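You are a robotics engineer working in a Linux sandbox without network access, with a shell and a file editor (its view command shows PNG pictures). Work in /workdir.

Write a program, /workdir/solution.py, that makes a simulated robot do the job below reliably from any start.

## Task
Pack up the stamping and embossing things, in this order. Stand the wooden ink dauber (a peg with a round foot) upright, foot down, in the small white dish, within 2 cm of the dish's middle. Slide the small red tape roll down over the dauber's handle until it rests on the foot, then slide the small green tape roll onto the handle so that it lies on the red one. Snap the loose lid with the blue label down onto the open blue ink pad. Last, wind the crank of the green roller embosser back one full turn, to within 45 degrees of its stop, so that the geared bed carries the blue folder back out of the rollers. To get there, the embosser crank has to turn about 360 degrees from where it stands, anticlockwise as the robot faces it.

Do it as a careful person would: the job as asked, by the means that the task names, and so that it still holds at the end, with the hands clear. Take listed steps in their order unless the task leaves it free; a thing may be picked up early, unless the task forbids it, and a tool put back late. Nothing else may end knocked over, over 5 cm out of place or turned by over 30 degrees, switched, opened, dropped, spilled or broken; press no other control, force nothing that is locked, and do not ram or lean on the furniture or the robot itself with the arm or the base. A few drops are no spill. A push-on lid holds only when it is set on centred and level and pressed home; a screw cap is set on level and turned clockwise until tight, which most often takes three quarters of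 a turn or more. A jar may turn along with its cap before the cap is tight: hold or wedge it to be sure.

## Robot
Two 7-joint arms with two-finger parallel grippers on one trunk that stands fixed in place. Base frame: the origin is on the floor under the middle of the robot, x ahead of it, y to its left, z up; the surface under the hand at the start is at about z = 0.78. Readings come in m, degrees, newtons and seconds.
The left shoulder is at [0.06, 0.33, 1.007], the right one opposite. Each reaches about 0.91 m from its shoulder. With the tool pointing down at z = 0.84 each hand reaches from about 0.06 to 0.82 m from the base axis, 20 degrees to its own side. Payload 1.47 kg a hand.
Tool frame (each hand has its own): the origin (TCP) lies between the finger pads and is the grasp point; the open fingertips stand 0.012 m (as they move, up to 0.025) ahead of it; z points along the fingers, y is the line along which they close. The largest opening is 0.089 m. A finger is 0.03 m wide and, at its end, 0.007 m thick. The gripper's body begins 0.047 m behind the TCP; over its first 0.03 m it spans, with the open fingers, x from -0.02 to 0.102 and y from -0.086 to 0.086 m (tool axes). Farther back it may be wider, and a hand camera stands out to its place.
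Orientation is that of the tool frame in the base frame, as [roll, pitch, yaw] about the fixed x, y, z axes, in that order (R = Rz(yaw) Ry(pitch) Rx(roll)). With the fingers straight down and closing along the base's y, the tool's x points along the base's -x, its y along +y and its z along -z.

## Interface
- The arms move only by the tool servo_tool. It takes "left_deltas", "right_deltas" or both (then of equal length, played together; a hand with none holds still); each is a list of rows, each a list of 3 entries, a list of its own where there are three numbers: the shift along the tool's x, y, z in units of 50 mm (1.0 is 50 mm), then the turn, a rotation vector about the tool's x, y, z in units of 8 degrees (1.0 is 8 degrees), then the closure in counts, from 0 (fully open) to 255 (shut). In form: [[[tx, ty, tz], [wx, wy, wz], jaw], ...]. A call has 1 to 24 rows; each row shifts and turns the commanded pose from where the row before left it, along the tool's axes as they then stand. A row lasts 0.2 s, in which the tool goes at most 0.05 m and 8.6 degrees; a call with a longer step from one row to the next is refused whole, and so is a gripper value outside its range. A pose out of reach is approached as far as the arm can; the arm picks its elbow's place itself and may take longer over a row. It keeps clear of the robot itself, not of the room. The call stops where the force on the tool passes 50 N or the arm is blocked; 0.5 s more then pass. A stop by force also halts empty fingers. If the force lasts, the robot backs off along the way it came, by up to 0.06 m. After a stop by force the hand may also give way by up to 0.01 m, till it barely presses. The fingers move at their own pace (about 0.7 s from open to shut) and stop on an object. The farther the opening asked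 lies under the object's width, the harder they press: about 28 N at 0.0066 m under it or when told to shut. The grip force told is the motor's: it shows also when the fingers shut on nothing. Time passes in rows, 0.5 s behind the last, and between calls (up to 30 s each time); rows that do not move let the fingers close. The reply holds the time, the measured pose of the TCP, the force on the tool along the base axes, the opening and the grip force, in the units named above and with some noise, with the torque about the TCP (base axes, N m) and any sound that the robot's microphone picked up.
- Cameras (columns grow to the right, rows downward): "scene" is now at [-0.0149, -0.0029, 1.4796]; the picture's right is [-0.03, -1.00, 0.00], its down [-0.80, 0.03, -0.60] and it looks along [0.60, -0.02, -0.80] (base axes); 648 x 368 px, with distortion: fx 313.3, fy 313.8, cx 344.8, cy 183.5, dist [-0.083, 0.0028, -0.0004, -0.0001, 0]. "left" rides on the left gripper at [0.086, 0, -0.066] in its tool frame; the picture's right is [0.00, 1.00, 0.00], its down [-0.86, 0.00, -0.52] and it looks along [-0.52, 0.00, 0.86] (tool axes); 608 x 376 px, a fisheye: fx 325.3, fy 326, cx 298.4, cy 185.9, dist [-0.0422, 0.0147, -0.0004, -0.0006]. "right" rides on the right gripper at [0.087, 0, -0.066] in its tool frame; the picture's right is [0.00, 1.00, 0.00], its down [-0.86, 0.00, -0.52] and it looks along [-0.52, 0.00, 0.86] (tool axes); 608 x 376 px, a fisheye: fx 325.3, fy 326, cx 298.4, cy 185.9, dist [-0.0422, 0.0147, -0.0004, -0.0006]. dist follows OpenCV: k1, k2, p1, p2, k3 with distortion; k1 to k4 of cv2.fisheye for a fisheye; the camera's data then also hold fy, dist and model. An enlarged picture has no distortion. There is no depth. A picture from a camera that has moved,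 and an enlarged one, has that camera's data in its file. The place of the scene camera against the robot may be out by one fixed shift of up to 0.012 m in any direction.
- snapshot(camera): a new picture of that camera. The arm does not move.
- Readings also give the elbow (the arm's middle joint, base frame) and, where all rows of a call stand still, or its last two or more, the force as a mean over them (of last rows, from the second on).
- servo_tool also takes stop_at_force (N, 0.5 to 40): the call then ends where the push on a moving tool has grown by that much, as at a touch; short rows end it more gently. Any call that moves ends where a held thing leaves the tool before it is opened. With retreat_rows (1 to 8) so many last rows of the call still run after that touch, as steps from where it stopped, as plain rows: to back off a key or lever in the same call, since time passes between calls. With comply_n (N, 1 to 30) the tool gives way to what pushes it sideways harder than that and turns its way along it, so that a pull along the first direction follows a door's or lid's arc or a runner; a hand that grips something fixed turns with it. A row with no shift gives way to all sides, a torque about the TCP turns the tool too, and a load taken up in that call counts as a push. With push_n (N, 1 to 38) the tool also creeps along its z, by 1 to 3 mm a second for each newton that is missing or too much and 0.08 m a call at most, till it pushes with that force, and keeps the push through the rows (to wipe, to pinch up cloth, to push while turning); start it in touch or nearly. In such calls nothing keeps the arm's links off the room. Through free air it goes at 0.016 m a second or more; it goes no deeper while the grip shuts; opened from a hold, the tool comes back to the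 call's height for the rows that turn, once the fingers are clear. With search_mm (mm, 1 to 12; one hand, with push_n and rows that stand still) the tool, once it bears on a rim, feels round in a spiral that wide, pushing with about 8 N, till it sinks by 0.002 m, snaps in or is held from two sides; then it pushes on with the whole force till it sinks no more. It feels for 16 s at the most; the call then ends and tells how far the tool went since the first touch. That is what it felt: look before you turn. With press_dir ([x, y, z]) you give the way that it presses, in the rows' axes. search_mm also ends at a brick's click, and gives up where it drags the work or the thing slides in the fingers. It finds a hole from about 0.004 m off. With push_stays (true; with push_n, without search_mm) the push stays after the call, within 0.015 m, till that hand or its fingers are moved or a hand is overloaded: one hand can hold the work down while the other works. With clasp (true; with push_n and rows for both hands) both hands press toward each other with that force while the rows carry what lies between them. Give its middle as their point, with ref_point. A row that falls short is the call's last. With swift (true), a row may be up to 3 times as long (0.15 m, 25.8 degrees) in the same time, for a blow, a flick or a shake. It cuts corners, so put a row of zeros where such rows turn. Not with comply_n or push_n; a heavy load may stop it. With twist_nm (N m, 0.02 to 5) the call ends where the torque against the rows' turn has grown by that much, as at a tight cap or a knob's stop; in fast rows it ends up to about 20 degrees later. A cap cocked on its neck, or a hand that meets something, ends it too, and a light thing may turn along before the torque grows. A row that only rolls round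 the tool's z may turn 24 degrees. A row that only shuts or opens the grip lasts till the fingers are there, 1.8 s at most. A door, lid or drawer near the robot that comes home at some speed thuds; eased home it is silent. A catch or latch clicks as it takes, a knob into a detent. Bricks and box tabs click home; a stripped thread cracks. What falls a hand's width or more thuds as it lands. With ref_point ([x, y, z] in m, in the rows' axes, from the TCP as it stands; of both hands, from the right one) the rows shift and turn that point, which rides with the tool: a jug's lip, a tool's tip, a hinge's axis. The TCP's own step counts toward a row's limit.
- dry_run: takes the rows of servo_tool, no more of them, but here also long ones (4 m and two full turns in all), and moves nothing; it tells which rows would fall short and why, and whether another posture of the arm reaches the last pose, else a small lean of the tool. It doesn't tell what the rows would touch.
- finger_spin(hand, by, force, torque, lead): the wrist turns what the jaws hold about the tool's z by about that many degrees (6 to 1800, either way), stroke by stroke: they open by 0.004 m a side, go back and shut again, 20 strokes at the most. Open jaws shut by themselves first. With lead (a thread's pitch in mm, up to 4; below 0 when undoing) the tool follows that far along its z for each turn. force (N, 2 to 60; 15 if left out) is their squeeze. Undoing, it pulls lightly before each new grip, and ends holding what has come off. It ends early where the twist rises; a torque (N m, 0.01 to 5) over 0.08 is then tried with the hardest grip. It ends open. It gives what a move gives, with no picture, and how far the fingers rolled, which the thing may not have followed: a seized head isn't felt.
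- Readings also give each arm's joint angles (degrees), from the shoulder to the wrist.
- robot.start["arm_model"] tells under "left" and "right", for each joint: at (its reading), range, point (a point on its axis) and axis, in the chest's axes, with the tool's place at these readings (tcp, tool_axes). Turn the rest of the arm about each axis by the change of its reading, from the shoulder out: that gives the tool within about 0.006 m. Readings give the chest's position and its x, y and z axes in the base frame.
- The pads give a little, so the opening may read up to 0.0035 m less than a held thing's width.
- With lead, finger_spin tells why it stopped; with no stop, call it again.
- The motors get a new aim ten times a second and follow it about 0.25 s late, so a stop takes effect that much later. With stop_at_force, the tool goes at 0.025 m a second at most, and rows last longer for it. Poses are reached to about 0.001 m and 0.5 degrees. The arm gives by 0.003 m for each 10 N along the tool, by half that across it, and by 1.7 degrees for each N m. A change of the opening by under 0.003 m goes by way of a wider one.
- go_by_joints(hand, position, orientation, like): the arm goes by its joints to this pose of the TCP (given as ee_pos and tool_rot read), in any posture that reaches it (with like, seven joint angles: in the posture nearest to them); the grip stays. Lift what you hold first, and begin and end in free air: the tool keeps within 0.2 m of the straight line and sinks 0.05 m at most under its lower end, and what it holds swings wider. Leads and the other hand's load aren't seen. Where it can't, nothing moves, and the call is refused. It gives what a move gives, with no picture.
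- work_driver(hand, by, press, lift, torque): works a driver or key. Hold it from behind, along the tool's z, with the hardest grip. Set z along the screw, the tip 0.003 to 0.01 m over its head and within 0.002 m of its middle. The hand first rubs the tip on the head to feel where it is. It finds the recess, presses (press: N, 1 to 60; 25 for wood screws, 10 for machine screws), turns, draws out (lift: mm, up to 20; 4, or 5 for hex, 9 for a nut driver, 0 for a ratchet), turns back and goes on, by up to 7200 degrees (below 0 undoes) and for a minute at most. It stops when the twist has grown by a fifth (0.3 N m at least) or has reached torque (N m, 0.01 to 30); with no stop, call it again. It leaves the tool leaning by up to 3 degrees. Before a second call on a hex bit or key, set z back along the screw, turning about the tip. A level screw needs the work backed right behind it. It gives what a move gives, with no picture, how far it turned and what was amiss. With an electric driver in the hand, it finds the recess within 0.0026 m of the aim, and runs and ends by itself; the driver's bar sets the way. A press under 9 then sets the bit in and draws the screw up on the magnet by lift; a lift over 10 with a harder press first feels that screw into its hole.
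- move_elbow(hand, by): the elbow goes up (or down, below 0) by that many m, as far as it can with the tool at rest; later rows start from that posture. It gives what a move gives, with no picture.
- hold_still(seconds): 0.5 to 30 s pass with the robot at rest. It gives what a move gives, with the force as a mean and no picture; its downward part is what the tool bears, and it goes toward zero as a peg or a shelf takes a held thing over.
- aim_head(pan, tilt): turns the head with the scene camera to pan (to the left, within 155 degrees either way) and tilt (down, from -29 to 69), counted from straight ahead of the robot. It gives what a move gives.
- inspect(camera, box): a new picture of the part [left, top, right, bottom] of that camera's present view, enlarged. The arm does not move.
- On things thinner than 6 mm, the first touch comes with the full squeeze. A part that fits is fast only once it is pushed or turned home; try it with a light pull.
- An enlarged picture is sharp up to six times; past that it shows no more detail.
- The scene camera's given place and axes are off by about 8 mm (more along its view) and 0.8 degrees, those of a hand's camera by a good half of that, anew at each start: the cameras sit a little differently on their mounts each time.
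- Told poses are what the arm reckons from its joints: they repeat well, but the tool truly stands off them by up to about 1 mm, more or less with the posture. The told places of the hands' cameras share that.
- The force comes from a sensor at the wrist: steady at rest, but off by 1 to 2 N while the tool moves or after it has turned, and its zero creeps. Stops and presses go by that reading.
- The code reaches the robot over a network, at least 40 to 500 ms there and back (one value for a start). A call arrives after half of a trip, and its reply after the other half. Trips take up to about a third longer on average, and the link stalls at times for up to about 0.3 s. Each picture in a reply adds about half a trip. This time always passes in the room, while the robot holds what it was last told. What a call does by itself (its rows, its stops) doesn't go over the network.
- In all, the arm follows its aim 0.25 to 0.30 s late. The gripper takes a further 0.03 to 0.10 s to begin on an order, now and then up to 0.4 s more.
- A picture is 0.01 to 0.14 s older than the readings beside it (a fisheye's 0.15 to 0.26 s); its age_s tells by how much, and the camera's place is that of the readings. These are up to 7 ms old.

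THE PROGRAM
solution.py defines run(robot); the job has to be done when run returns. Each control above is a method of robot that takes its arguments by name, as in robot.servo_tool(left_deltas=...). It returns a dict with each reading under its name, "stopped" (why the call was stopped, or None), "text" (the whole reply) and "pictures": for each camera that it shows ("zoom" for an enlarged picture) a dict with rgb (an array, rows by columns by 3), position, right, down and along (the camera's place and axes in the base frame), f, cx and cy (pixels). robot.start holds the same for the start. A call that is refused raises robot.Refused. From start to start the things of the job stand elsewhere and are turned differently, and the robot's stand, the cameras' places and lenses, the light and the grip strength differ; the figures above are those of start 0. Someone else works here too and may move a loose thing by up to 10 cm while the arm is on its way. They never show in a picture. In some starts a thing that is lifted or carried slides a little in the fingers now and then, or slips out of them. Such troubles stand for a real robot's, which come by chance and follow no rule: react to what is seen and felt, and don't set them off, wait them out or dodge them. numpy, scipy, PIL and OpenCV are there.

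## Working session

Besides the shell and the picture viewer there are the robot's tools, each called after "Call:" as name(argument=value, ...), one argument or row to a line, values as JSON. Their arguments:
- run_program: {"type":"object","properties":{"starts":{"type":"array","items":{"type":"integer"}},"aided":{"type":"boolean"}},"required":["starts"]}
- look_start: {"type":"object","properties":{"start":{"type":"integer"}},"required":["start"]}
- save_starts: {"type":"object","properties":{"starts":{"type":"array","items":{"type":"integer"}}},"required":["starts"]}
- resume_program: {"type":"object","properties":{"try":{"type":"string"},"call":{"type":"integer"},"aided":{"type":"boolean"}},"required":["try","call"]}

Start 0 reads:
time: 0.0
left_ee_pos: [0.3636, 0.1461, 1.1517]
left_tool_rot: [180.0, 0.0, -180.0]
left_force: [0.0, 0.0, 0.0]
left_wrist_torque: [0.0, 0.0, 0.0]
left_grip_width: 0.0888
left_grasp_force: 0.0
left_joint angles: [45.8, -21.9, -10.8, 107.6, -4.0, 93.9, -144.6]
left_elbow: [0.0239, 0.3811, 1.298]
right_ee_pos: [0.3585, -0.1572, 1.165]
right_tool_rot: [180.0, -0.1, -180.0]
right_force: [0.0, 0.0, 0.0]
right_wrist_torque: [0.0, 0.0, 0.0]
right_grip_width: 0.0888
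right_grasp_force: 0.1
right_joint angles: [66.4, -25.8, -25.4, 105.9, -10.8, 97.6, -138.2]
right_elbow: [0.0469, -0.417, 1.291]
chest position: [-0.0, 0.0001, 1.0068]
chest axes: [[1.0, -0.0002, 0.0], [0.0002, 1.0, 0.0], [0.0, 0.0, 1.0]]
head pan, tilt: [-1.9, 53.4]
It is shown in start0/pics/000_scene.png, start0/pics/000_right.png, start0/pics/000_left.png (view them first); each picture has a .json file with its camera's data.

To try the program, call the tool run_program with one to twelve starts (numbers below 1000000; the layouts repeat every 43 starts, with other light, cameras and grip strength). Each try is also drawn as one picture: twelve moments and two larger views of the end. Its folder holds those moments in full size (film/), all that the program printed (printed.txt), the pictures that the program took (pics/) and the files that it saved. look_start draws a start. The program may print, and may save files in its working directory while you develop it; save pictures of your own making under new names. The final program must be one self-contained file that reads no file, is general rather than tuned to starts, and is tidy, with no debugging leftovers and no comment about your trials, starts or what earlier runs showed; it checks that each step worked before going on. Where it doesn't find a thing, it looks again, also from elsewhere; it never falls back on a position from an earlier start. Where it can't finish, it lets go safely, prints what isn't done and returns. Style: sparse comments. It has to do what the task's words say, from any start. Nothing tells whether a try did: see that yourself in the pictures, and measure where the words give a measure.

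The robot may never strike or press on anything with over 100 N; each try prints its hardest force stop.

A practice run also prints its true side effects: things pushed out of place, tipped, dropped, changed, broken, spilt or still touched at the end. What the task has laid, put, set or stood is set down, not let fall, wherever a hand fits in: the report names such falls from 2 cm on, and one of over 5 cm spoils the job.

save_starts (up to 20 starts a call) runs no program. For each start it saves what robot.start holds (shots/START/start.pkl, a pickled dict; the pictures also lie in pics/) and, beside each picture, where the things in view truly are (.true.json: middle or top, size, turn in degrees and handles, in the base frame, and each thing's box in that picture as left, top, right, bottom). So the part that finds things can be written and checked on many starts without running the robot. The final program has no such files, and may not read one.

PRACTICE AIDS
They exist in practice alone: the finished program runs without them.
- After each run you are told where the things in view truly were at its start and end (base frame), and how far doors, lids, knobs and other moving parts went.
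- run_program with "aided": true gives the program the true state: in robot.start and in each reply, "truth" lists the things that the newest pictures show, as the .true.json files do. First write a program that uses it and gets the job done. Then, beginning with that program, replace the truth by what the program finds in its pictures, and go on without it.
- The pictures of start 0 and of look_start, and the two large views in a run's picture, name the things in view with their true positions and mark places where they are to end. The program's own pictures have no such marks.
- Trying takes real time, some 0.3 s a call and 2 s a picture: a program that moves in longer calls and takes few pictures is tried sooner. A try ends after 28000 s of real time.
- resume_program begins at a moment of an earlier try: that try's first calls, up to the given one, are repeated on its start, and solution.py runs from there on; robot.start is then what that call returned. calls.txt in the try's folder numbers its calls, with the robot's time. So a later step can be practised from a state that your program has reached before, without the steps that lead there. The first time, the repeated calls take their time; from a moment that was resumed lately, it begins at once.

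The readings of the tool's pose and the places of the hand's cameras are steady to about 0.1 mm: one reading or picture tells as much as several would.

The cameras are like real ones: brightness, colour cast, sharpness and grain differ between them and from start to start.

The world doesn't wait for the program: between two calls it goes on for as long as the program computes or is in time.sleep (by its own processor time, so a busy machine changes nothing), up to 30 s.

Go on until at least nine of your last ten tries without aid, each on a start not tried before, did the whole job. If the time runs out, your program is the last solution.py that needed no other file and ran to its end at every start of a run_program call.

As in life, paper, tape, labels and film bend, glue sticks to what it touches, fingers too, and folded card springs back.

```bash
cd /workdir; ls -laR . | head -50; for f in start0/pics/*.json; do echo $f; cat $f; echo; done; nproc; free -g; python3 -V; pip list 2>/dev/null
```

```text
.:
total 16
drwxr-xr-x  4 agent agent 4096 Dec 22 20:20 .
drwxr-xr-x 22 root  root  4096 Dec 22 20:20 ..
drwxr-xr-x  2 agent agent 4096 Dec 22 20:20 pics
drwxr-xr-x  3 agent agent 4096 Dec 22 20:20 start0

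./pics:
total 8
drwxr-xr-x 2 agent agent 4096 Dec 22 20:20 .
drwxr-xr-x 4 agent agent 4096 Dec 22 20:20 ..

./start0:
total 12
drwxr-xr-x 3 agent agent 4096 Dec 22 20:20 .
drwxr-xr-x 4 agent agent 4096 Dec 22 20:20 ..
drwxr-xr-x 2 agent agent 4096 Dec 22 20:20 pics

./start0/pics:
total 1032
drwxr-xr-x 2 agent agent   4096 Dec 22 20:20 .
drwxr-xr-x 3 agent agent   4096 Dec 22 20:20 ..
-rw-r--r-- 1 agent agent    272 Jan  1  1970 000_left.json
-rw-r--r-- 1 agent agent 345748 Jan  1  1970 000_left.png
-rw-r--r-- 1 agent agent    275 Jan  1  1970 000_right.json
-rw-r--r-- 1 agent agent 319618 Jan  1  1970 000_right.png
-rw-r--r-- 1 agent agent    276 Jan  1  1970 000_scene.json
-rw-r--r-- 1 agent agent 363799 Jan  1  1970 000_scene.png
start0/pics/000_left.json
{"position": [0.2772, 0.1457, 1.2181], "right": [-0.0004, 1.0, -0.001], "down": [0.855, 0.0009, 0.5185], "along": [0.5185, -0.0007, -0.855], "f": 325.3, "cx": 298.4, "cy": 185.9, "fy": 326.0, "dist": [-0.0422, 0.0147, -0.0004, -0.0006], "model": "fisheye", "age_s": 0.166}
start0/pics/000_right.json
{"position": [0.2718, -0.1569, 1.2313], "right": [0.0005, 1.0, -0.0012], "down": [0.8556, 0.0002, 0.5176], "along": [0.5176, -0.0013, -0.8556], "f": 325.3, "cx": 298.4, "cy": 185.9, "fy": 326.0, "dist": [-0.0422, 0.0147, -0.0004, -0.0006], "model": "fisheye", "age_s": 0.174}
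start0/pics/000_scene.json
{"position": [-0.0149, -0.0029, 1.4796], "right": [-0.0336, -0.9994, 0.0], "down": [-0.802, 0.027, -0.5968], "along": [0.5964, -0.02, -0.8024], "f": 313.3, "cx": 344.8, "cy": 183.5, "fy": 313.8, "dist": [-0.083, 0.0028, -0.0004, -0.0001, 0], "model": "radial", "age_s": 0.109}
2
               total        used        free      shared  buff/cache   available
Mem:               3           0           3           0           0           3
Swap:              0           0           0
Python 3.13.15
```

View /workdir/start0/pics/000_scene.png

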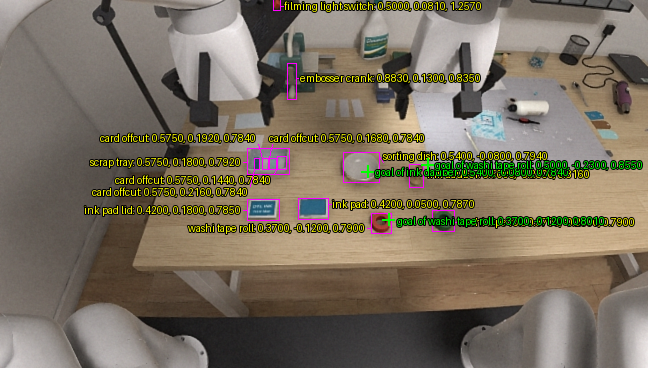

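View /workdir/start0/pics/000_right.png

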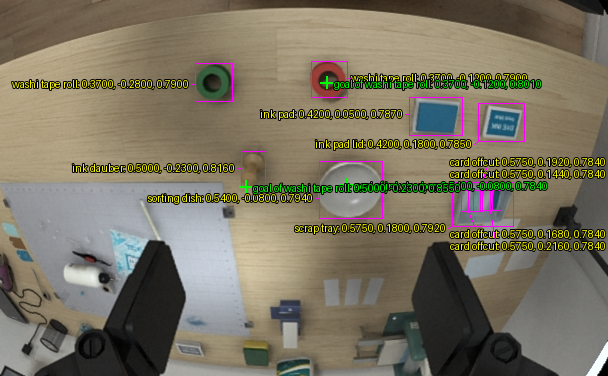

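View /workdir/start0/pics/000_left.png

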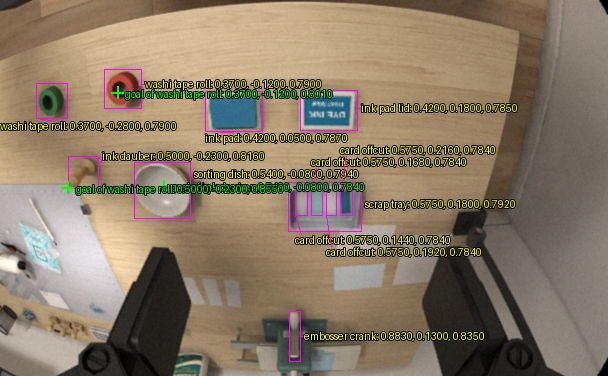

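Call:
save_starts(
  starts=[0,1,2,3,4,5,6,7,8,9,10,11,12,13,14,15,16,17,18,19],
)

```text
shots/0: start.pkl, pics/000_scene.true.json, pics/000_right.true.json, pics/000_left.true.json
shots/1: start.pkl, pics/000_scene.true.json, pics/000_right.true.json, pics/000_left.true.json
shots/2: start.pkl, pics/000_scene.true.json, pics/000_right.true.json, pics/000_left.true.json
shots/3: start.pkl, pics/000_scene.true.json, pics/000_right.true.json, pics/000_left.true.json
shots/4: start.pkl, pics/000_scene.true.json, pics/000_right.true.json, pics/000_left.true.json
shots/5: start.pkl, pics/000_scene.true.json, pics/000_right.true.json, pics/000_left.true.json
shots/6: start.pkl, pics/000_scene.true.json, pics/000_right.true.json, pics/000_left.true.json
shots/7: start.pkl, pics/000_scene.true.json, pics/000_right.true.json, pics/000_left.true.json
shots/8: start.pkl, pics/000_scene.true.json, pics/000_right.true.json, pics/000_left.true.json
shots/9: start.pkl, pics/000_scene.true.json, pics/000_right.true.json, pics/000_left.true.json
shots/10: start.pkl, pics/000_scene.true.json, pics/000_right.true.json, pics/000_left.true.json
shots/11: start.pkl, pics/000_scene.true.json, pics/000_right.true.json, pics/000_left.true.json
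shots/12: start.pkl, pics/000_scene.true.json, pics/000_right.true.json, pics/000_left.true.json
shots/13: start.pkl, pics/000_scene.true.json, pics/000_right.true.json, pics/000_left.true.json
shots/14: start.pkl, pics/000_scene.true.json, pics/000_right.true.json, pics/000_left.true.json
shots/15: start.pkl, pics/000_scene.true.json, pics/000_right.true.json, pics/000_left.true.json
shots/16: start.pkl, pics/000_scene.true.json, pics/000_right.true.json, pics/000_left.true.json
shots/17: start.pkl, pics/000_scene.true.json, pics/000_right.true.json, pics/000_left.true.json
shots/18: start.pkl, pics/000_scene.true.json, pics/000_right.true.json, pics/000_left.true.json
shots/19: start.pkl, pics/000_scene.true.json, pics/000_right.true.json, pics/000_left.true.json
```

Call:
look_start(
  start=1,
)

```text
time: 0.0
left_ee_pos: [0.3669, 0.1359, 1.0863]
left_tool_rot: [180.0, 0.0, 179.9]
left_force: [0.0, 0.0, 0.0]
left_wrist_torque: [0.0, 0.0, 0.0]
left_grip_width: 0.089
left_grasp_force: 0.1
left_joint angles: [63.5, -25.0, -24.3, 119.1, -10.1, 84.0, -137.8]
left_elbow: [0.044, 0.4119, 1.2929]
right_ee_pos: [0.3652, -0.1435, 1.1722]
right_tool_rot: [180.0, 0.0, 179.9]
right_force: [0.0, 0.0, 0.0]
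right_wrist_torque: [0.0, 0.0, 0.0]
right_grip_width: 0.089
right_grasp_force: 0.1
right_joint angles: [57.6, -21.1, -19.2, 102.5, -6.9, 97.5, -141.2]
right_elbow: [0.0429, -0.3889, 1.2979]
chest position: [0.0001, 0.0001, 1.0071]
chest axes: [[1.0, -0.0002, 0.0], [0.0002, 1.0, 0.0], [0.0, 0.0, 1.0]]
head pan, tilt: [-15.8, 57.2]
pictures: runs/002_start1/pics/000_scene.png, runs/002_start1/pics/000_right.png, runs/002_start1/pics/000_left.png
```

```bash
cd /workdir; ls . shots shots/0 shots/0/pics runs runs/*; cat shots/0/pics/000_scene.true.json; echo; python3 -c "
import pickle
s=pickle.load(open('shots/0/start.pkl','rb'))
for k,v in s.items():
    if k=='pictures':
        for c,p in v.items(): print(c,{a:(b if a!='rgb' else b.shape) for a,b in p.items()})
    else: print(k,':',v)
"
```

```text
.:
pics
runs
shots
start0

runs:
002_start1

runs/002_start1:
pics

shots:
0
1
10
11
12
13
14
15
16
17
18
19
2
3
4
5
6
7
8
9

shots/0:
pics
start.pkl

shots/0/pics:
000_left.json
000_left.png
000_left.true.json
000_right.json
000_right.png
000_right.true.json
000_scene.json
000_scene.png
000_scene.true.json
{"time_s": 0.0, "things": [{"name": "ink dauber", "centre": [0.5, -0.23, 0.816], "size": [0.034, 0.034, 0.072], "yaw": -90.0, "tilt": 0, "foot_top_z": [0.78, 0.852], "box": [409, 164, 423, 187]}, {"name": "bead dish", "top": [0.54, -0.08, 0.784], "size": [0.052, 0.052], "yaw": -90.0}, {"name": "washi tape roll", "centre": [0.37, -0.12, 0.79], "size": [0.047, 0.047, 0.02], "yaw": -90.0, "tilt": 0, "foot_top_z": [0.78, 0.8], "box": [371, 213, 391, 233]}, {"name": "washi tape roll", "centre": [0.37, -0.28, 0.79], "size": [0.047, 0.047, 0.02], "yaw": -90.0, "tilt": 0, "foot_top_z": [0.78, 0.8], "box": [432, 210, 454, 231]}, {"name": "ink pad", "centre": [0.42, 0.05, 0.787],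 "size": [0.076, 0.056, 0.014], "yaw": -90.0, "tilt": 0, "foot_top_z": [0.78, 0.794], "box": [298, 198, 328, 219]}, {"name": "embosser crank", "centre": [0.883, 0.13, 0.835], "handles": [[0.862, 0.13, 0.81]], "moves": "turns", "axis": [1.0, 0.0, 0.0], "pivot": [0.912, 0.13, 0.876], "now": 360.2, "shut_open": [0.0, 1080.0], "box": [287, 63, 296, 99]}, {"name": "filming light switch", "centre": [0.5, 0.081, 1.257], "handles": [[0.5, 0.082, 1.258]], "moves": "slides", "axis": [0.97, 0.19, 0.17], "now": -0.0, "shut_open": [0.0, 0.01], "box": [273, -1, 280, 10]}, {"name": "ink pad lid", "centre": [0.42, 0.18, 0.785], "size": [0.076, 0.056, 0.01], "yaw": -90.0, "tilt": 0, "foot_top_z": [0.78, 0.79], "box": [247, 199, 279, 220]}, {"name": "sorting dish", "centre": [0.54, -0.08, 0.794], "size": [0.1, 0.098, 0.029], "yaw": -90.0, "tilt": 0, "foot_top_z": [0.78, 0.809], "box": [343, 152, 379, 182]}, {"name": "scrap tray", "centre": [0.575, 0.18, 0.792], "size": [0.11, 0.08, 0.025], "yaw": -90.0, "tilt": 0, "foot_top_z": [0.78, 0.805], "box": [247, 148, 289, 174]}, {"name": "card offcut", "centre": [0.575, 0.144, 0.784], "size": [0.016, 0.045, 0.0], "yaw": -95.0, "tilt": 0, "foot_top_z": [0.784, 0.784], "box": [277, 156, 286, 169]}, {"name": "card offcut", "centre": [0.575, 0.168, 0.784], "size": [0.016, 0.045, 0.0], "yaw": -91.0, "tilt": 0, "foot_top_z": [0.784, 0.784], "box": [269, 158, 276, 169]}, {"name": "card offcut", "centre": [0.575, 0.192, 0.784], "size": [0.016, 0.045, 0.0], "yaw": -87.0, "tilt": 0, "foot_top_z": [0.784, 0.784], "box": [262, 158, 268, 169]}, {"name": "card offcut", "centre": [0.575, 0.216, 0.784], "size": [0.016, 0.045, 0.0], "yaw": -83.0, "tilt": 0, "foot_top_z": [0.784, 0.784], "box": [254, 158, 259, 169]}]}
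stopped : None
text : time: 0.0
left_ee_pos: [0.3636, 0.1461, 1.1517]
left_tool_rot: [180.0, 0.0, -180.0]
left_force: [0.0, 0.0, 0.0]
left_wrist_torque: [0.0, 0.0, 0.0]
left_grip_width: 0.0888
left_grasp_force: 0.0
left_joint angles: [45.8, -21.9, -10.8, 107.6, -4.0, 93.9, -144.6]
left_elbow: [0.0239, 0.3811, 1.298]
right_ee_pos: [0.3585, -0.1572, 1.165]
right_tool_rot: [180.0, -0.1, -180.0]
right_force: [0.0, 0.0, 0.0]
right_wrist_torque: [0.0, 0.0, 0.0]
right_grip_width: 0.0888
right_grasp_force: 0.1
right_joint angles: [66.4, -25.8, -25.4, 105.9, -10.8, 97.6, -138.2]
right_elbow: [0.0469, -0.417, 1.291]
chest position: [-0.0, 0.0001, 1.0068]
chest axes: [[1.0, -0.0002, 0.0], [0.0002, 1.0, 0.0], [0.0, 0.0, 1.0]]
head pan, tilt: [-1.9, 53.4]
time : 0.0
left_ee_pos : [0.3636, 0.1461, 1.1517]
left_tool_rot : [180.0, 0.0, -180.0]
left_force : [0.0, 0.0, 0.0]
left_wrist_torque : [0.0, 0.0, 0.0]
left_grip_width : 0.0888
left_grasp_force : 0.0
left_joint angles : [45.8, -21.9, -10.8, 107.6, -4.0, 93.9, -144.6]
left_elbow : [0.0239, 0.3811, 1.298]
right_ee_pos : [0.3585, -0.1572, 1.165]
right_tool_rot : [180.0, -0.1, -180.0]
right_force : [0.0, 0.0, 0.0]
right_wrist_torque : [0.0, 0.0, 0.0]
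right_grip_width : 0.0888
right_grasp_force : 0.1
right_joint angles : [66.4, -25.8, -25.4, 105.9, -10.8, 97.6, -138.2]
right_elbow : [0.0469, -0.417, 1.291]
chest position : [-0.0, 0.0001, 1.0068]
chest axes : [[1.0, -0.0002, 0.0], [0.0002, 1.0, 0.0], [0.0, 0.0, 1.0]]
head pan, tilt : [-1.9, 53.4]
scene {'position': array([-0.0149, -0.0029,  1.4796]), 'right': array([-0.0336, -0.9994,  0.    ]), 'down': array([-0.802 ,  0.027 , -0.5968]), 'along': array([ 0.5964, -0.02  , -0.8024]), 'f': 313.3, 'cx': 344.8, 'cy': 183.5, 'fy': 313.8, 'dist': array([-0.083 ,  0.0028, -0.0004, -0.0001,  0.    ]), 'model': 'radial', 'age_s': 0.109, 'rgb': (368, 648, 3)}
right {'position': array([ 0.2718, -0.1569,  1.2313]), 'right': array([ 5.0e-04,  1.0e+00, -1.2e-03]), 'down': array([8.556e-01, 2.000e-04, 5.176e-01]), 'along': array([ 0.5176, -0.0013, -0.8556]), 'f': 325.3, 'cx': 298.4, 'cy': 185.9, 'fy': 326.0, 'dist': array([-0.0422,  0.0147, -0.0004, -0.0006]), 'model': 'fisheye', 'age_s': 0.174, 'rgb': (376, 608, 3)}
left {'position': array([0.2772, 0.1457, 1.2181]), 'right': array([-4.e-04,  1.e+00, -1.e-03]), 'down': array([0.855 , 0.0009, 0.5185]), 'along': array([ 5.185e-01, -7.000e-04, -8.550e-01]), 'f': 325.3, 'cx': 298.4, 'cy': 185.9, 'fy': 326.0, 'dist': array([-0.0422,  0.0147, -0.0004, -0.0006]), 'model': 'fisheye', 'age_s': 0.166, 'rgb': (376, 608, 3)}
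arm_model : {'left': {'at': [45.79, -21.88, -10.83, 107.6, -4.02, 93.92, -144.56], 'range': [[-175.0, 175.0], [-116.0, 118.0], [-175.0, 175.0], [-3.0, 181.0], [-175.0, 175.0], [-95.0, 178.0], [-175.0, 175.0]], 'point': [[0.06, 0.33, 0.0], [0.06, 0.33, 0.0], [-0.0161, 0.4083, 0.2719], [0.0243, 0.3808, 0.2911], [0.3015, 0.1902, 0.3916], [0.3015, 0.1902, 0.3916], [0.3634, 0.1461, 0.2946]], 'axis': [[0.0, 0.0, -1.0], [0.7168, 0.6973, 0.0], [0.2598, -0.2671, -0.928], [0.5824, 0.8099, -0.07], [-0.8127, 0.5786, -0.0683], [0.58, 0.8146, 0.0], [0.0, 0.0, 1.0]], 'slides': [False, False, False, False, False, False, False], 'tcp': [0.3634, 0.1461, 0.1448], 'tool_axes': [[-1.0, 0.0001, 0.0], [0.0001, 1.0, 0.0], [0.0, 0.0, -1.0]]}, 'right': {'at': [66.4, -25.76, -25.4, 105.87, -10.82, 97.61, -138.16], 'range': [[-175.0, 175.0], [-116.0, 118.0], [-175.0, 175.0], [-3.0, 181.0], [-175.0, 175.0], [-95.0, 178.0], [-175.0, 175.0]], 'point': [[0.06, -0.33, 0.0], [0.06, -0.33, 0.0], [0.009, -0.4467, 0.2639], [0.0467, -0.4166, 0.2845], [0.3021, -0.2078, 0.4049], [0.3021, -0.2078, 0.4049], [0.3587, -0.1572, 0.3078]], 'axis': [[0.0, 0.0, 1.0], [-0.9163, 0.4004, 0.0], [-0.174, -0.3983, 0.9006], [-0.6731, 0.7157, 0.1865], [0.739, 0.6608, 0.1313], [-0.6666, 0.7454, 0.0004], [-0.0011, -0.0004, -1.0]], 'slides': [False, False, False, False, False, False, False], 'tcp': [0.3585, -0.1572, 0.158], 'tool_axes': [[-1.0, 0.0006, 0.0011], [0.0006, 1.0, -0.0004], [-0.0011, -0.0004, -1.0]]}}
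```

View /workdir/runs/002_start1/pics/000_scene.png

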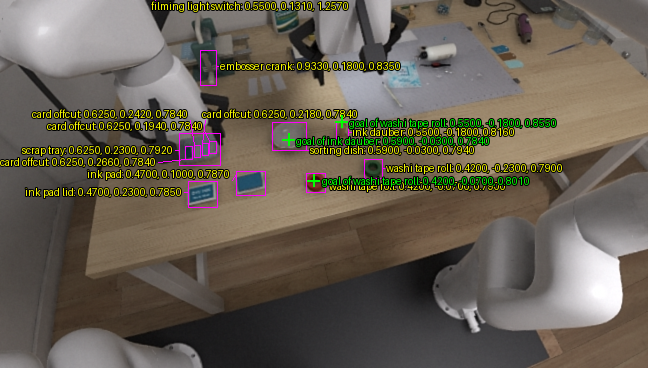

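```bash
cd /workdir; cat > tab.py <<'E'
import json,glob,pickle,sys,os
for s in sorted(map(int,os.listdir('shots'))):
    th={}
    for f in glob.glob(f'shots/{s}/pics/*.true.json'):
        for t in json.load(open(f))['things']:
            key=(t['name'],tuple(t.get('centre',t.get('top'))))
            th[key]=t
    st=pickle.load(open(f'shots/{s}/start.pkl','rb'))
    print('---',s,st['left_ee_pos'],st['right_ee_pos'],st['left_tool_rot'],st['right_tool_rot'],st['head pan, tilt'],st['chest position'])
    out=[]
    for (n,c),t in sorted(th.items()):
        if 'offcut' in n: continue
        if 'crank' in n: out.append(f"crank piv{t['pivot']} h{t['handles']} ax{t['axis']} now{t['now']}")
        else: out.append(f"{n[:12]}{list(c)}y{t.get('yaw')}")
    print('   ',' | '.join(out))
E
python3 tab.py
```

```text
--- 0 [0.3636, 0.1461, 1.1517] [0.3585, -0.1572, 1.165] [180.0, 0.0, -180.0] [180.0, -0.1, -180.0] [-1.9, 53.4] [-0.0, 0.0001, 1.0068]
    bead dish[0.54, -0.08, 0.784]y-90.0 | crank piv[0.912, 0.13, 0.876] h[[0.862, 0.13, 0.81]] ax[1.0, 0.0, 0.0] now360.2 | filming ligh[0.5, 0.081, 1.257]yNone | ink dauber[0.5, -0.23, 0.816]y-90.0 | ink pad[0.42, 0.05, 0.787]y-90.0 | ink pad lid[0.42, 0.18, 0.785]y-90.0 | scrap tray[0.575, 0.18, 0.792]y-90.0 | sorting dish[0.54, -0.08, 0.794]y-90.0 | washi tape r[0.37, -0.28, 0.79]y-90.0 | washi tape r[0.37, -0.12, 0.79]y-90.0
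--- 1 [0.3669, 0.1359, 1.0863] [0.3652, -0.1435, 1.1722] [180.0, 0.0, 179.9] [180.0, 0.0, 179.9] [-15.8, 57.2] [0.0001, 0.0001, 1.0071]
    bead dish[0.59, -0.03, 0.784]y-90.0 | crank piv[0.962, 0.18, 0.876] h[[0.912, 0.18, 0.81]] ax[1.0, 0.0, 0.0] now360.2 | filming ligh[0.55, 0.131, 1.257]yNone | ink dauber[0.55, -0.18, 0.816]y-90.0 | ink pad[0.47, 0.1, 0.787]y-90.0 | ink pad lid[0.47, 0.23, 0.785]y-90.0 | scrap tray[0.625, 0.23, 0.792]y-90.0 | sorting dish[0.59, -0.03, 0.794]y-90.0 | washi tape r[0.42, -0.23, 0.79]y-90.0 | washi tape r[0.42, -0.07, 0.79]y-90.0
--- 2 [0.3446, 0.1852, 1.1471] [0.3507, -0.1736, 1.1738] [180.0, 0.0, 180.0] [180.0, 0.0, -180.0] [14.9, 54.2] [0.0001, 0.0001, 1.0072]
    bead dish[0.54, -0.03, 0.784]y-90.0 | crank piv[0.912, 0.18, 0.876] h[[0.862, 0.18, 0.81]] ax[1.0, 0.0, 0.0] now360.2 | filming ligh[0.5, 0.131, 1.257]yNone | ink dauber[0.5, -0.18, 0.816]y-90.0 | ink pad[0.42, 0.1, 0.787]y-90.0 | ink pad lid[0.42, 0.23, 0.785]y-90.0 | scrap tray[0.575, 0.23, 0.792]y-90.0 | washi tape r[0.37, -0.23, 0.79]y-90.0 | washi tape r[0.37, -0.07, 0.79]y-90.0
--- 3 [0.373, 0.1179, 1.1817] [0.345, -0.186, 1.1316] [179.9, -0.1, 179.9] [180.0, 0.0, 179.9] [-27.4, 53.8] [0.0001, -0.0, 1.0069]
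    bead dish[0.49, -0.08, 0.784]y-90.0 | crank piv[0.862, 0.13, 0.876] h[[0.812, 0.13, 0.81]] ax[1.0, 0.0, 0.0] now360.2 | filming ligh[0.45, 0.081, 1.257]yNone | ink dauber[0.45, -0.23, 0.816]y-90.0 | ink pad[0.37, 0.05, 0.787]y-90.0 | ink pad lid[0.37, 0.18, 0.785]y-90.0 | scrap tray[0.525, 0.18, 0.792]y-90.0 | sorting dish[0.49, -0.08, 0.794]y-90.0 | washi tape r[0.32, -0.28, 0.79]y-90.0 | washi tape r[0.32, -0.12, 0.79]y-90.0
--- 4 [0.3691, 0.1313, 1.0996] [0.3628, -0.1481, 1.0899] [-180.0, 0.0, 180.0] [180.0, 0.0, 179.9] [10.1, 43.7] [-0.0, -0.0, 1.007]
    bead dish[0.59, -0.03, 0.784]y-90.0 | crank piv[0.962, 0.18, 0.876] h[[0.912, 0.18, 0.81]] ax[1.0, 0.0, 0.0] now360.2 | ink dauber[0.55, -0.18, 0.816]y-90.0 | ink pad[0.47, 0.1, 0.787]y-90.0 | ink pad lid[0.47, 0.23, 0.785]y-90.0 | scrap tray[0.625, 0.23, 0.792]y-90.0 | sorting dish[0.59, -0.03, 0.794]y-90.0 | washi tape r[0.42, -0.23, 0.79]y-90.0 | washi tape r[0.42, -0.07, 0.79]y-90.0
--- 5 [0.368, 0.1346, 1.128] [0.3659, -0.1375, 1.1771] [180.0, 0.0, -180.0] [-180.0, 0.0, 180.0] [-2.6, 41.6] [0.0001, 0.0001, 1.0071]
    bead dish[0.59, -0.03, 0.784]y-90.0 | crank piv[0.962, 0.18, 0.876] h[[0.912, 0.18, 0.81]] ax[1.0, 0.0, 0.0] now360.2 | filming ligh[0.55, 0.131, 1.257]yNone | ink dauber[0.55, -0.18, 0.816]y-90.0 | ink pad[0.47, 0.1, 0.787]y-90.0 | ink pad lid[0.47, 0.23, 0.785]y-90.0 | scrap tray[0.625, 0.23, 0.792]y-90.0 | sorting dish[0.59, -0.03, 0.794]y-90.0 | washi tape r[0.42, -0.23, 0.79]y-90.0 | washi tape r[0.42, -0.07, 0.79]y-90.0
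--- 6 [0.4077, 0.2193, 1.0771] [0.3727, -0.1216, 1.1748] [-180.0, 0.1, 180.0] [-180.0, 0.1, 179.9] [21.1, 40.0] [-0.0, 0.0002, 1.0069]
    bead dish[0.59, 0.02, 0.784]y-90.0 | card panel[0.71, 0.36, 0.78]y-93.0 | crank piv[0.962, 0.23, 0.876] h[[0.912, 0.23, 0.81]] ax[1.0, 0.0, 0.0] now360.2 | filming ligh[0.55, 0.181, 1.257]yNone | ink dauber[0.55, -0.13, 0.816]y-90.0 | ink pad[0.47, 0.15, 0.787]y-90.0 | ink pad lid[0.47, 0.28, 0.785]y-90.0 | scrap tray[0.625, 0.28, 0.792]y-90.0 | sorting dish[0.59, 0.02, 0.794]y-90.0 | washi tape r[0.42, -0.18, 0.79]y-90.0 | washi tape r[0.42, -0.02, 0.79]y-90.0
--- 7 [0.3322, 0.2074, 1.1397] [0.3777, -0.1041, 1.1772] [179.9, 0.0, 179.9] [-180.0, 0.1, 179.9] [17.0, 40.1] [0.0001, 0.0, 1.007]
    bead dish[0.59, 0.07, 0.784]y-90.0 | crank piv[0.962, 0.28, 0.876] h[[0.912, 0.28, 0.81]] ax[1.0, 0.0, 0.0] now360.2 | filming ligh[0.55, 0.231, 1.257]yNone | ink dauber[0.55, -0.08, 0.816]y-90.0 | ink pad[0.47, 0.2, 0.787]y-90.0 | ink pad lid[0.47, 0.33, 0.785]y-90.0 | washi tape r[0.42, -0.13, 0.79]y-90.0 | washi tape r[0.42, 0.03, 0.79]y-90.0
--- 8 [0.3819, 0.0865, 1.1823] [0.4228, -0.1886, 1.075] [-179.9, 0.1, 179.9] [-180.0, 0.0, 179.9] [-5.8, 45.3] [0.0, 0.0001, 1.007]
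    bead dish[0.49, -0.08, 0.784]y-90.0 | crank piv[0.862, 0.13, 0.876] h[[0.812, 0.13, 0.81]] ax[1.0, 0.0, 0.0] now360.2 | ink dauber[0.45, -0.23, 0.816]y-90.0 | ink pad[0.37, 0.05, 0.787]y-90.0 | ink pad lid[0.37, 0.18, 0.785]y-90.0 | scrap tray[0.525, 0.18, 0.792]y-90.0 | sorting dish[0.49, -0.08, 0.794]y-90.0 | washi tape r[0.32, -0.28, 0.79]y-90.0 | washi tape r[0.32, -0.12, 0.79]y-90.0 | wax pick[0.587, -0.437, 0.79]y99.0
--- 9 [0.3597, 0.1552, 1.0931] [0.355, -0.1661, 1.1729] [179.9, 0.0, 179.9] [179.9, 0.0, 179.8] [-8.4, 43.6] [-0.0, 0.0, 1.007]
    bead dish[0.59, -0.03, 0.784]y-90.0 | crank piv[0.962, 0.18, 0.876] h[[0.912, 0.18, 0.81]] ax[1.0, 0.0, 0.0] now360.2 | filming ligh[0.55, 0.131, 1.257]yNone | ink dauber[0.55, -0.18, 0.816]y-90.0 | ink pad[0.47, 0.1, 0.787]y-90.0 | ink pad lid[0.47, 0.23, 0.785]y-90.0 | scrap tray[0.625, 0.23, 0.792]y-90.0 | sorting dish[0.59, -0.03, 0.794]y-90.0 | washi tape r[0.42, -0.23, 0.79]y-90.0 | washi tape r[0.42, -0.07, 0.79]y-90.0
--- 10 [0.3641, 0.1427, 1.1602] [0.3486, -0.1797, 1.1701] [180.0, -0.1, 180.0] [-179.9, 0.2, 179.8] [-16.6, 43.3] [0.0001, -0.0001, 1.007]
    bead dish[0.59, -0.03, 0.784]y-90.0 | crank piv[0.962, 0.18, 0.876] h[[0.912, 0.18, 0.81]] ax[1.0, 0.0, 0.0] now360.2 | filming ligh[0.55, 0.131, 1.257]yNone | ink dauber[0.55, -0.18, 0.816]y-90.0 | ink pad[0.47, 0.1, 0.787]y-90.0 | ink pad lid[0.47, 0.23, 0.785]y-90.0 | washi tape r[0.42, -0.23, 0.79]y-90.0 | washi tape r[0.42, -0.07, 0.79]y-90.0
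--- 11 [0.3608, 0.1526, 1.143] [0.3529, -0.1693, 1.1604] [-180.0, 0.0, 180.0] [-180.0, 0.0, -180.0] [-4.8, 53.3] [-0.0001, 0.0, 1.0069]
    bead dish[0.54, -0.08, 0.784]y-90.0 | crank piv[0.912, 0.13, 0.876] h[[0.862, 0.13, 0.81]] ax[1.0, 0.0, 0.0] now360.2 | filming ligh[0.5, 0.081, 1.257]yNone | ink dauber[0.5, -0.23, 0.816]y-90.0 | ink pad[0.42, 0.05, 0.787]y-90.0 | ink pad lid[0.42, 0.18, 0.785]y-90.0 | scrap tray[0.575, 0.18, 0.792]y-90.0 | sorting dish[0.54, -0.08, 0.794]y-90.0 | washi tape r[0.37, -0.28, 0.79]y-90.0 | washi tape r[0.37, -0.12, 0.79]y-90.0
--- 12 [0.3133, 0.067, 1.1813] [0.4173, -0.2008, 1.0815] [179.9, -0.1, 180.0] [-180.0, 0.0, 180.0] [5.1, 54.6] [0.0001, 0.0002, 1.0072]
    bead dish[0.49, -0.08, 0.784]y-90.0 | crank piv[0.862, 0.13, 0.876] h[[0.812, 0.13, 0.81]] ax[1.0, 0.0, 0.0] now360.2 | ink dauber[0.45, -0.23, 0.816]y-90.0 | ink pad[0.37, 0.05, 0.787]y-90.0 | ink pad lid[0.37, 0.18, 0.785]y-90.0 | sorting dish[0.49, -0.08, 0.794]y-90.0 | washi tape r[0.32, -0.28, 0.79]y-90.0 | washi tape r[0.32, -0.12, 0.79]y-90.0 | wax pick[0.587, -0.437, 0.79]y99.0
--- 13 [0.4072, 0.2193, 1.0886] [0.3859, -0.0648, 1.1412] [180.0, 0.0, 179.9] [-180.0, 0.0, 180.0] [15.8, 45.1] [0.0001, -0.0001, 1.0072]
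    bead dish[0.54, 0.07, 0.784]y-90.0 | card panel[0.66, 0.41, 0.78]y-93.0 | crank piv[0.912, 0.28, 0.876] h[[0.862, 0.28, 0.81]] ax[1.0, 0.0, 0.0] now360.2 | ink dauber[0.5, -0.08, 0.816]y-90.0 | ink pad[0.42, 0.2, 0.787]y-90.0 | ink pad lid[0.42, 0.33, 0.785]y-90.0 | scrap tray[0.575, 0.33, 0.792]y-90.0 | sorting dish[0.54, 0.07, 0.794]y-90.0 | washi tape r[0.37, -0.13, 0.79]y-90.0 | washi tape r[0.37, 0.03, 0.79]y-90.0
--- 14 [0.4253, 0.182, 1.0777] [0.3467, -0.1807, 1.1644] [180.0, 0.0, -180.0] [-180.0, -0.1, -180.0] [9.4, 42.3] [-0.0001, -0.0001, 1.0069]
    bead dish[0.59, -0.03, 0.784]y-90.0 | card panel[0.71, 0.31, 0.78]y-93.0 | crank piv[0.962, 0.18, 0.876] h[[0.912, 0.18, 0.81]] ax[1.0, 0.0, 0.0] now360.2 | filming ligh[0.55, 0.131, 1.257]yNone | ink dauber[0.55, -0.18, 0.816]y-90.0 | ink pad[0.47, 0.1, 0.787]y-90.0 | ink pad lid[0.47, 0.23, 0.785]y-90.0 | scrap tray[0.625, 0.23, 0.792]y-90.0 | sorting dish[0.59, -0.03, 0.794]y-90.0 | washi tape r[0.42, -0.23, 0.79]y-90.0 | washi tape r[0.42, -0.07, 0.79]y-90.0
--- 15 [0.3676, 0.1354, 1.1399] [0.3284, -0.2129, 1.1765] [180.0, 0.0, 180.0] [180.0, 0.0, 180.0] [-3.7, 49.3] [0.0, 0.0001, 1.0069]
    bead dish[0.59, -0.08, 0.784]y-90.0 | crank piv[0.962, 0.13, 0.876] h[[0.912, 0.13, 0.81]] ax[1.0, 0.0, 0.0] now360.2 | filming ligh[0.55, 0.081, 1.257]yNone | ink dauber[0.55, -0.23, 0.816]y-90.0 | ink pad[0.47, 0.05, 0.787]y-90.0 | ink pad lid[0.47, 0.18, 0.785]y-90.0 | scrap tray[0.625, 0.18, 0.792]y-90.0 | washi tape r[0.42, -0.28, 0.79]y-90.0 | washi tape r[0.42, -0.12, 0.79]y-90.0
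--- 16 [0.3519, 0.172, 1.1796] [0.3554, -0.1632, 1.139] [180.0, 0.0, -180.0] [-180.0, 0.0, 180.0] [-2.0, 51.8] [0.0, 0.0, 1.0072]
    bead dish[0.54, -0.03, 0.784]y-90.0 | crank piv[0.912, 0.18, 0.876] h[[0.862, 0.18, 0.81]] ax[1.0, 0.0, 0.0] now360.2 | filming ligh[0.5, 0.131, 1.257]yNone | ink dauber[0.5, -0.18, 0.816]y-90.0 | ink pad[0.42, 0.1, 0.787]y-90.0 | ink pad lid[0.42, 0.23, 0.785]y-90.0 | sorting dish[0.54, -0.03, 0.794]y-90.0 | washi tape r[0.37, -0.23, 0.79]y-90.0 | washi tape r[0.37, -0.07, 0.79]y-90.0
--- 17 [0.3661, 0.1379, 1.1192] [0.3653, -0.1418, 1.1081] [180.0, -0.1, 180.0] [180.0, 0.0, -180.0] [-14.1, 40.9] [0.0, -0.0, 1.0069]
    bead dish[0.59, -0.03, 0.784]y-90.0 | crank piv[0.962, 0.18, 0.876] h[[0.912, 0.18, 0.81]] ax[1.0, 0.0, 0.0] now360.2 | filming ligh[0.55, 0.131, 1.257]yNone | ink dauber[0.55, -0.18, 0.816]y-90.0 | ink pad[0.47, 0.1, 0.787]y-90.0 | ink pad lid[0.47, 0.23, 0.785]y-90.0 | scrap tray[0.625, 0.23, 0.792]y-90.0 | sorting dish[0.59, -0.03, 0.794]y-90.0 | washi tape r[0.42, -0.23, 0.79]y-90.0 | washi tape r[0.42, -0.07, 0.79]y-90.0
--- 18 [0.3741, 0.1176, 1.1477] [0.3669, -0.1358, 1.0885] [180.0, 0.1, 180.0] [-179.9, 0.0, -179.9] [16.5, 53.5] [-0.0001, -0.0, 1.0069]
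    bead dish[0.59, -0.03, 0.784]y-90.0 | crank piv[0.962, 0.18, 0.876] h[[0.912, 0.18, 0.81]] ax[1.0, 0.0, 0.0] now360.2 | ink dauber[0.55, -0.18, 0.816]y-90.0 | ink pad[0.47, 0.1, 0.787]y-90.0 | ink pad lid[0.47, 0.23, 0.785]y-90.0 | sorting dish[0.59, -0.03, 0.794]y-90.0 | washi tape r[0.42, -0.23, 0.79]y-90.0 | washi tape r[0.42, -0.07, 0.79]y-90.0
--- 19 [0.3678, 0.1349, 1.1562] [0.3573, -0.1606, 1.156] [179.9, -0.1, -179.9] [179.9, 0.0, 180.0] [2.6, 48.7] [-0.0001, -0.0001, 1.007]
    bead dish[0.59, -0.03, 0.784]y-90.0 | crank piv[0.962, 0.18, 0.876] h[[0.912, 0.18, 0.81]] ax[1.0, 0.0, 0.0] now360.2 | filming ligh[0.55, 0.131, 1.257]yNone | ink dauber[0.55, -0.18, 0.816]y-90.0 | ink pad[0.47, 0.1, 0.787]y-90.0 | ink pad lid[0.47, 0.23, 0.785]y-90.0 | washi tape r[0.42, -0.23, 0.79]y-90.0 | washi tape r[0.42, -0.07, 0.79]y-90.0
```

Call:
save_starts(
  starts=[20,21,22,23,24,25,26,27,28,29,30,31,32,33,34,35,36,37,38,39],
)

```text
shots/20: start.pkl, pics/000_scene.true.json, pics/000_right.true.json, pics/000_left.true.json
shots/21: start.pkl, pics/000_scene.true.json, pics/000_right.true.json, pics/000_left.true.json
shots/22: start.pkl, pics/000_scene.true.json, pics/000_right.true.json, pics/000_left.true.json
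shots/23: start.pkl, pics/000_scene.true.json, pics/000_right.true.json, pics/000_left.true.json
shots/24: start.pkl, pics/000_scene.true.json, pics/000_right.true.json, pics/000_left.true.json
shots/25: start.pkl, pics/000_scene.true.json, pics/000_right.true.json, pics/000_left.true.json
shots/26: start.pkl, pics/000_scene.true.json, pics/000_right.true.json, pics/000_left.true.json
shots/27: start.pkl, pics/000_scene.true.json, pics/000_right.true.json, pics/000_left.true.json
shots/28: start.pkl, pics/000_scene.true.json, pics/000_right.true.json, pics/000_left.true.json
shots/29: start.pkl, pics/000_scene.true.json, pics/000_right.true.json, pics/000_left.true.json
shots/30: start.pkl, pics/000_scene.true.json, pics/000_right.true.json, pics/000_left.true.json
shots/31: start.pkl, pics/000_scene.true.json, pics/000_right.true.json, pics/000_left.true.json
shots/32: start.pkl, pics/000_scene.true.json, pics/000_right.true.json, pics/000_left.true.json
shots/33: start.pkl, pics/000_scene.true.json, pics/000_right.true.json, pics/000_left.true.json
shots/34: start.pkl, pics/000_scene.true.json, pics/000_right.true.json, pics/000_left.true.json
shots/35: start.pkl, pics/000_scene.true.json, pics/000_right.true.json, pics/000_left.true.json
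shots/36: start.pkl, pics/000_scene.true.json, pics/000_right.true.json, pics/000_left.true.json
shots/37: start.pkl, pics/000_scene.true.json, pics/000_right.true.json, pics/000_left.true.json
shots/38: start.pkl, pics/000_scene.true.json, pics/000_right.true.json, pics/000_left.true.json
shots/39: start.pkl, pics/000_scene.true.json, pics/000_right.true.json, pics/000_left.true.json
```

Call:
save_starts(
  starts=[40,41,42],
)

```text
shots/40: start.pkl, pics/000_scene.true.json, pics/000_right.true.json, pics/000_left.true.json
shots/41: start.pkl, pics/000_scene.true.json, pics/000_right.true.json, pics/000_left.true.json
shots/42: start.pkl, pics/000_scene.true.json, pics/000_right.true.json, pics/000_left.true.json
```

```bash
cd /workdir; cat > tab.py <<'E'
import json,glob,pickle,sys,os
import numpy as np
for s in sorted(map(int,os.listdir('shots'))):
    th={}
    for f in glob.glob(f'shots/{s}/pics/*.true.json'):
        for t in json.load(open(f))['things']:
            key=(t['name'],tuple(t.get('centre',t.get('top'))))
            th[key]=t
    st=pickle.load(open(f'shots/{s}/start.pkl','rb'))
    d=[c for (n,c) in th if n=='bead dish'][0]
    sig=[]
    for (n,c),t in sorted(th.items()):
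        if n in('ink dauber','ink pad','ink pad lid','washi tape roll','embosser crank'):
            sig.append((tuple(np.round(np.array(c)-d,3)+0),t.get('yaw'),t.get('now')))
    print(s,d,hash(str(sig))%1000,len(sig),st['left_ee_pos'],st['right_ee_pos'],st['head pan, tilt'])
E
python3 tab.py
python3 - <<'E'
from PIL import Image
im=Image.new('RGB',(648*2,376*3))
for i,s in enumerate([5,13,22]):
    im.paste(Image.open(f'/workdir/shots/{s}/pics/000_scene.png'),(0,376*i))
    im.paste(Image.open(f'/workdir/shots/{s}/pics/000_left.png'),(648,376*i))
im.save('/workdir/pics/m.png')
E
```

```text
0 (0.54, -0.08, 0.784) 566 6 [0.3636, 0.1461, 1.1517] [0.3585, -0.1572, 1.165] [-1.9, 53.4]
1 (0.59, -0.03, 0.784) 566 6 [0.3669, 0.1359, 1.0863] [0.3652, -0.1435, 1.1722] [-15.8, 57.2]
2 (0.54, -0.03, 0.784) 566 6 [0.3446, 0.1852, 1.1471] [0.3507, -0.1736, 1.1738] [14.9, 54.2]
3 (0.49, -0.08, 0.784) 566 6 [0.373, 0.1179, 1.1817] [0.345, -0.186, 1.1316] [-27.4, 53.8]
4 (0.59, -0.03, 0.784) 566 6 [0.3691, 0.1313, 1.0996] [0.3628, -0.1481, 1.0899] [10.1, 43.7]
5 (0.59, -0.03, 0.784) 566 6 [0.368, 0.1346, 1.128] [0.3659, -0.1375, 1.1771] [-2.6, 41.6]
6 (0.59, 0.02, 0.784) 566 6 [0.4077, 0.2193, 1.0771] [0.3727, -0.1216, 1.1748] [21.1, 40.0]
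7 (0.59, 0.07, 0.784) 566 6 [0.3322, 0.2074, 1.1397] [0.3777, -0.1041, 1.1772] [17.0, 40.1]
8 (0.49, -0.08, 0.784) 566 6 [0.3819, 0.0865, 1.1823] [0.4228, -0.1886, 1.075] [-5.8, 45.3]
9 (0.59, -0.03, 0.784) 566 6 [0.3597, 0.1552, 1.0931] [0.355, -0.1661, 1.1729] [-8.4, 43.6]
10 (0.59, -0.03, 0.784) 566 6 [0.3641, 0.1427, 1.1602] [0.3486, -0.1797, 1.1701] [-16.6, 43.3]
11 (0.54, -0.08, 0.784) 566 6 [0.3608, 0.1526, 1.143] [0.3529, -0.1693, 1.1604] [-4.8, 53.3]
12 (0.49, -0.08, 0.784) 566 6 [0.3133, 0.067, 1.1813] [0.4173, -0.2008, 1.0815] [5.1, 54.6]
13 (0.54, 0.07, 0.784) 566 6 [0.4072, 0.2193, 1.0886] [0.3859, -0.0648, 1.1412] [15.8, 45.1]
14 (0.59, -0.03, 0.784) 566 6 [0.4253, 0.182, 1.0777] [0.3467, -0.1807, 1.1644] [9.4, 42.3]
15 (0.59, -0.08, 0.784) 566 6 [0.3676, 0.1354, 1.1399] [0.3284, -0.2129, 1.1765] [-3.7, 49.3]
16 (0.54, -0.03, 0.784) 566 6 [0.3519, 0.172, 1.1796] [0.3554, -0.1632, 1.139] [-2.0, 51.8]
17 (0.59, -0.03, 0.784) 566 6 [0.3661, 0.1379, 1.1192] [0.3653, -0.1418, 1.1081] [-14.1, 40.9]
18 (0.59, -0.03, 0.784) 566 6 [0.3741, 0.1176, 1.1477] [0.3669, -0.1358, 1.0885] [16.5, 53.5]
19 (0.59, -0.03, 0.784) 566 6 [0.3678, 0.1349, 1.1562] [0.3573, -0.1606, 1.156] [2.6, 48.7]
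20 (0.59, -0.03, 0.784) 566 6 [0.4201, 0.1936, 1.0861] [0.3705, -0.1253, 1.0806] [17.6, 42.7]
21 (0.54, -0.13, 0.784) 566 6 [0.3823, 0.0866, 1.1419] [0.3188, -0.2276, 1.1466] [-13.6, 50.4]
22 (0.59, -0.03, 0.784) 566 6 [0.3644, 0.1433, 1.1586] [0.3477, -0.181, 1.1422] [14.4, 48.8]
23 (0.59, -0.03, 0.784) 566 6 [0.3724, 0.1213, 1.0875] [0.3472, -0.1808, 1.1617] [-1.1, 47.2]
24 (0.59, -0.03, 0.784) 566 6 [0.3621, 0.1473, 1.1167] [0.3501, -0.1761, 1.1316] [-15.1, 41.1]
25 (0.59, 0.02, 0.784) 566 6 [0.4063, 0.2215, 1.0995] [0.3807, -0.095, 1.1213] [-16.3, 53.9]
26 (0.59, 0.07, 0.784) 566 6 [0.3335, 0.2052, 1.1801] [0.3872, -0.0612, 1.1655] [19.7, 46.7]
27 (0.59, -0.03, 0.784) 566 6 [0.3687, 0.1297, 1.0961] [0.364, -0.1462, 1.1347] [-9.7, 49.5]
28 (0.59, -0.03, 0.784) 566 6 [0.4208, 0.1927, 1.0778] [0.3464, -0.1824, 1.1616] [14.3, 49.7]
29 (0.59, -0.03, 0.784) 566 6 [0.368, 0.1328, 1.0748] [0.3545, -0.168, 1.1625] [-3.9, 53.8]
30 (0.59, 0.02, 0.784) 566 6 [0.3574, 0.1601, 1.1549] [0.3684, -0.1337, 1.0879] [-12.5, 45.2]
31 (0.59, -0.03, 0.784) 566 6 [0.3588, 0.1574, 1.1783] [0.3621, -0.1495, 1.1281] [16.7, 40.6]
32 (0.49, -0.03, 0.784) 566 6 [0.3664, 0.1381, 1.182] [0.3747, -0.1166, 1.1091] [-15.1, 55.1]
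33 (0.54, -0.03, 0.784) 566 6 [0.3747, 0.1164, 1.1757] [0.3682, -0.1346, 1.1569] [5.5, 48.8]
34 (0.59, -0.13, 0.784) 566 6 [0.3796, 0.0941, 1.1406] [0.3115, -0.2374, 1.1807] [-12.8, 47.5]
35 (0.54, -0.08, 0.784) 566 6 [0.3765, 0.1077, 1.1405] [0.3439, -0.1867, 1.105] [-2.5, 52.9]
36 (0.59, -0.13, 0.784) 566 6 [0.3875, 0.0566, 1.083] [0.3941, -0.2432, 1.0776] [-25.2, 48.1]
37 (0.59, -0.03, 0.784) 566 6 [0.4157, 0.2034, 1.1155] [0.3576, -0.1586, 1.0939] [-15.4, 49.4]
38 (0.59, -0.03, 0.784) 566 6 [0.347, 0.183, 1.105] [0.4076, -0.2195, 1.0852] [16.1, 53.8]
39 (0.59, -0.03, 0.784) 566 6 [0.4142, 0.2068, 1.0785] [0.3532, -0.1687, 1.1198] [-5.3, 43.6]
40 (0.59, -0.08, 0.784) 566 6 [0.3811, 0.0909, 1.1566] [0.3474, -0.1811, 1.1166] [4.0, 39.2]
41 (0.59, -0.03, 0.784) 566 6 [0.3577, 0.1589, 1.1389] [0.4164, -0.2026, 1.0783] [-2.6, 46.2]
42 (0.59, -0.08, 0.784) 566 6 [0.3769, 0.1053, 1.0764] [0.3594, -0.1551, 1.128] [-10.4, 40.6]
```

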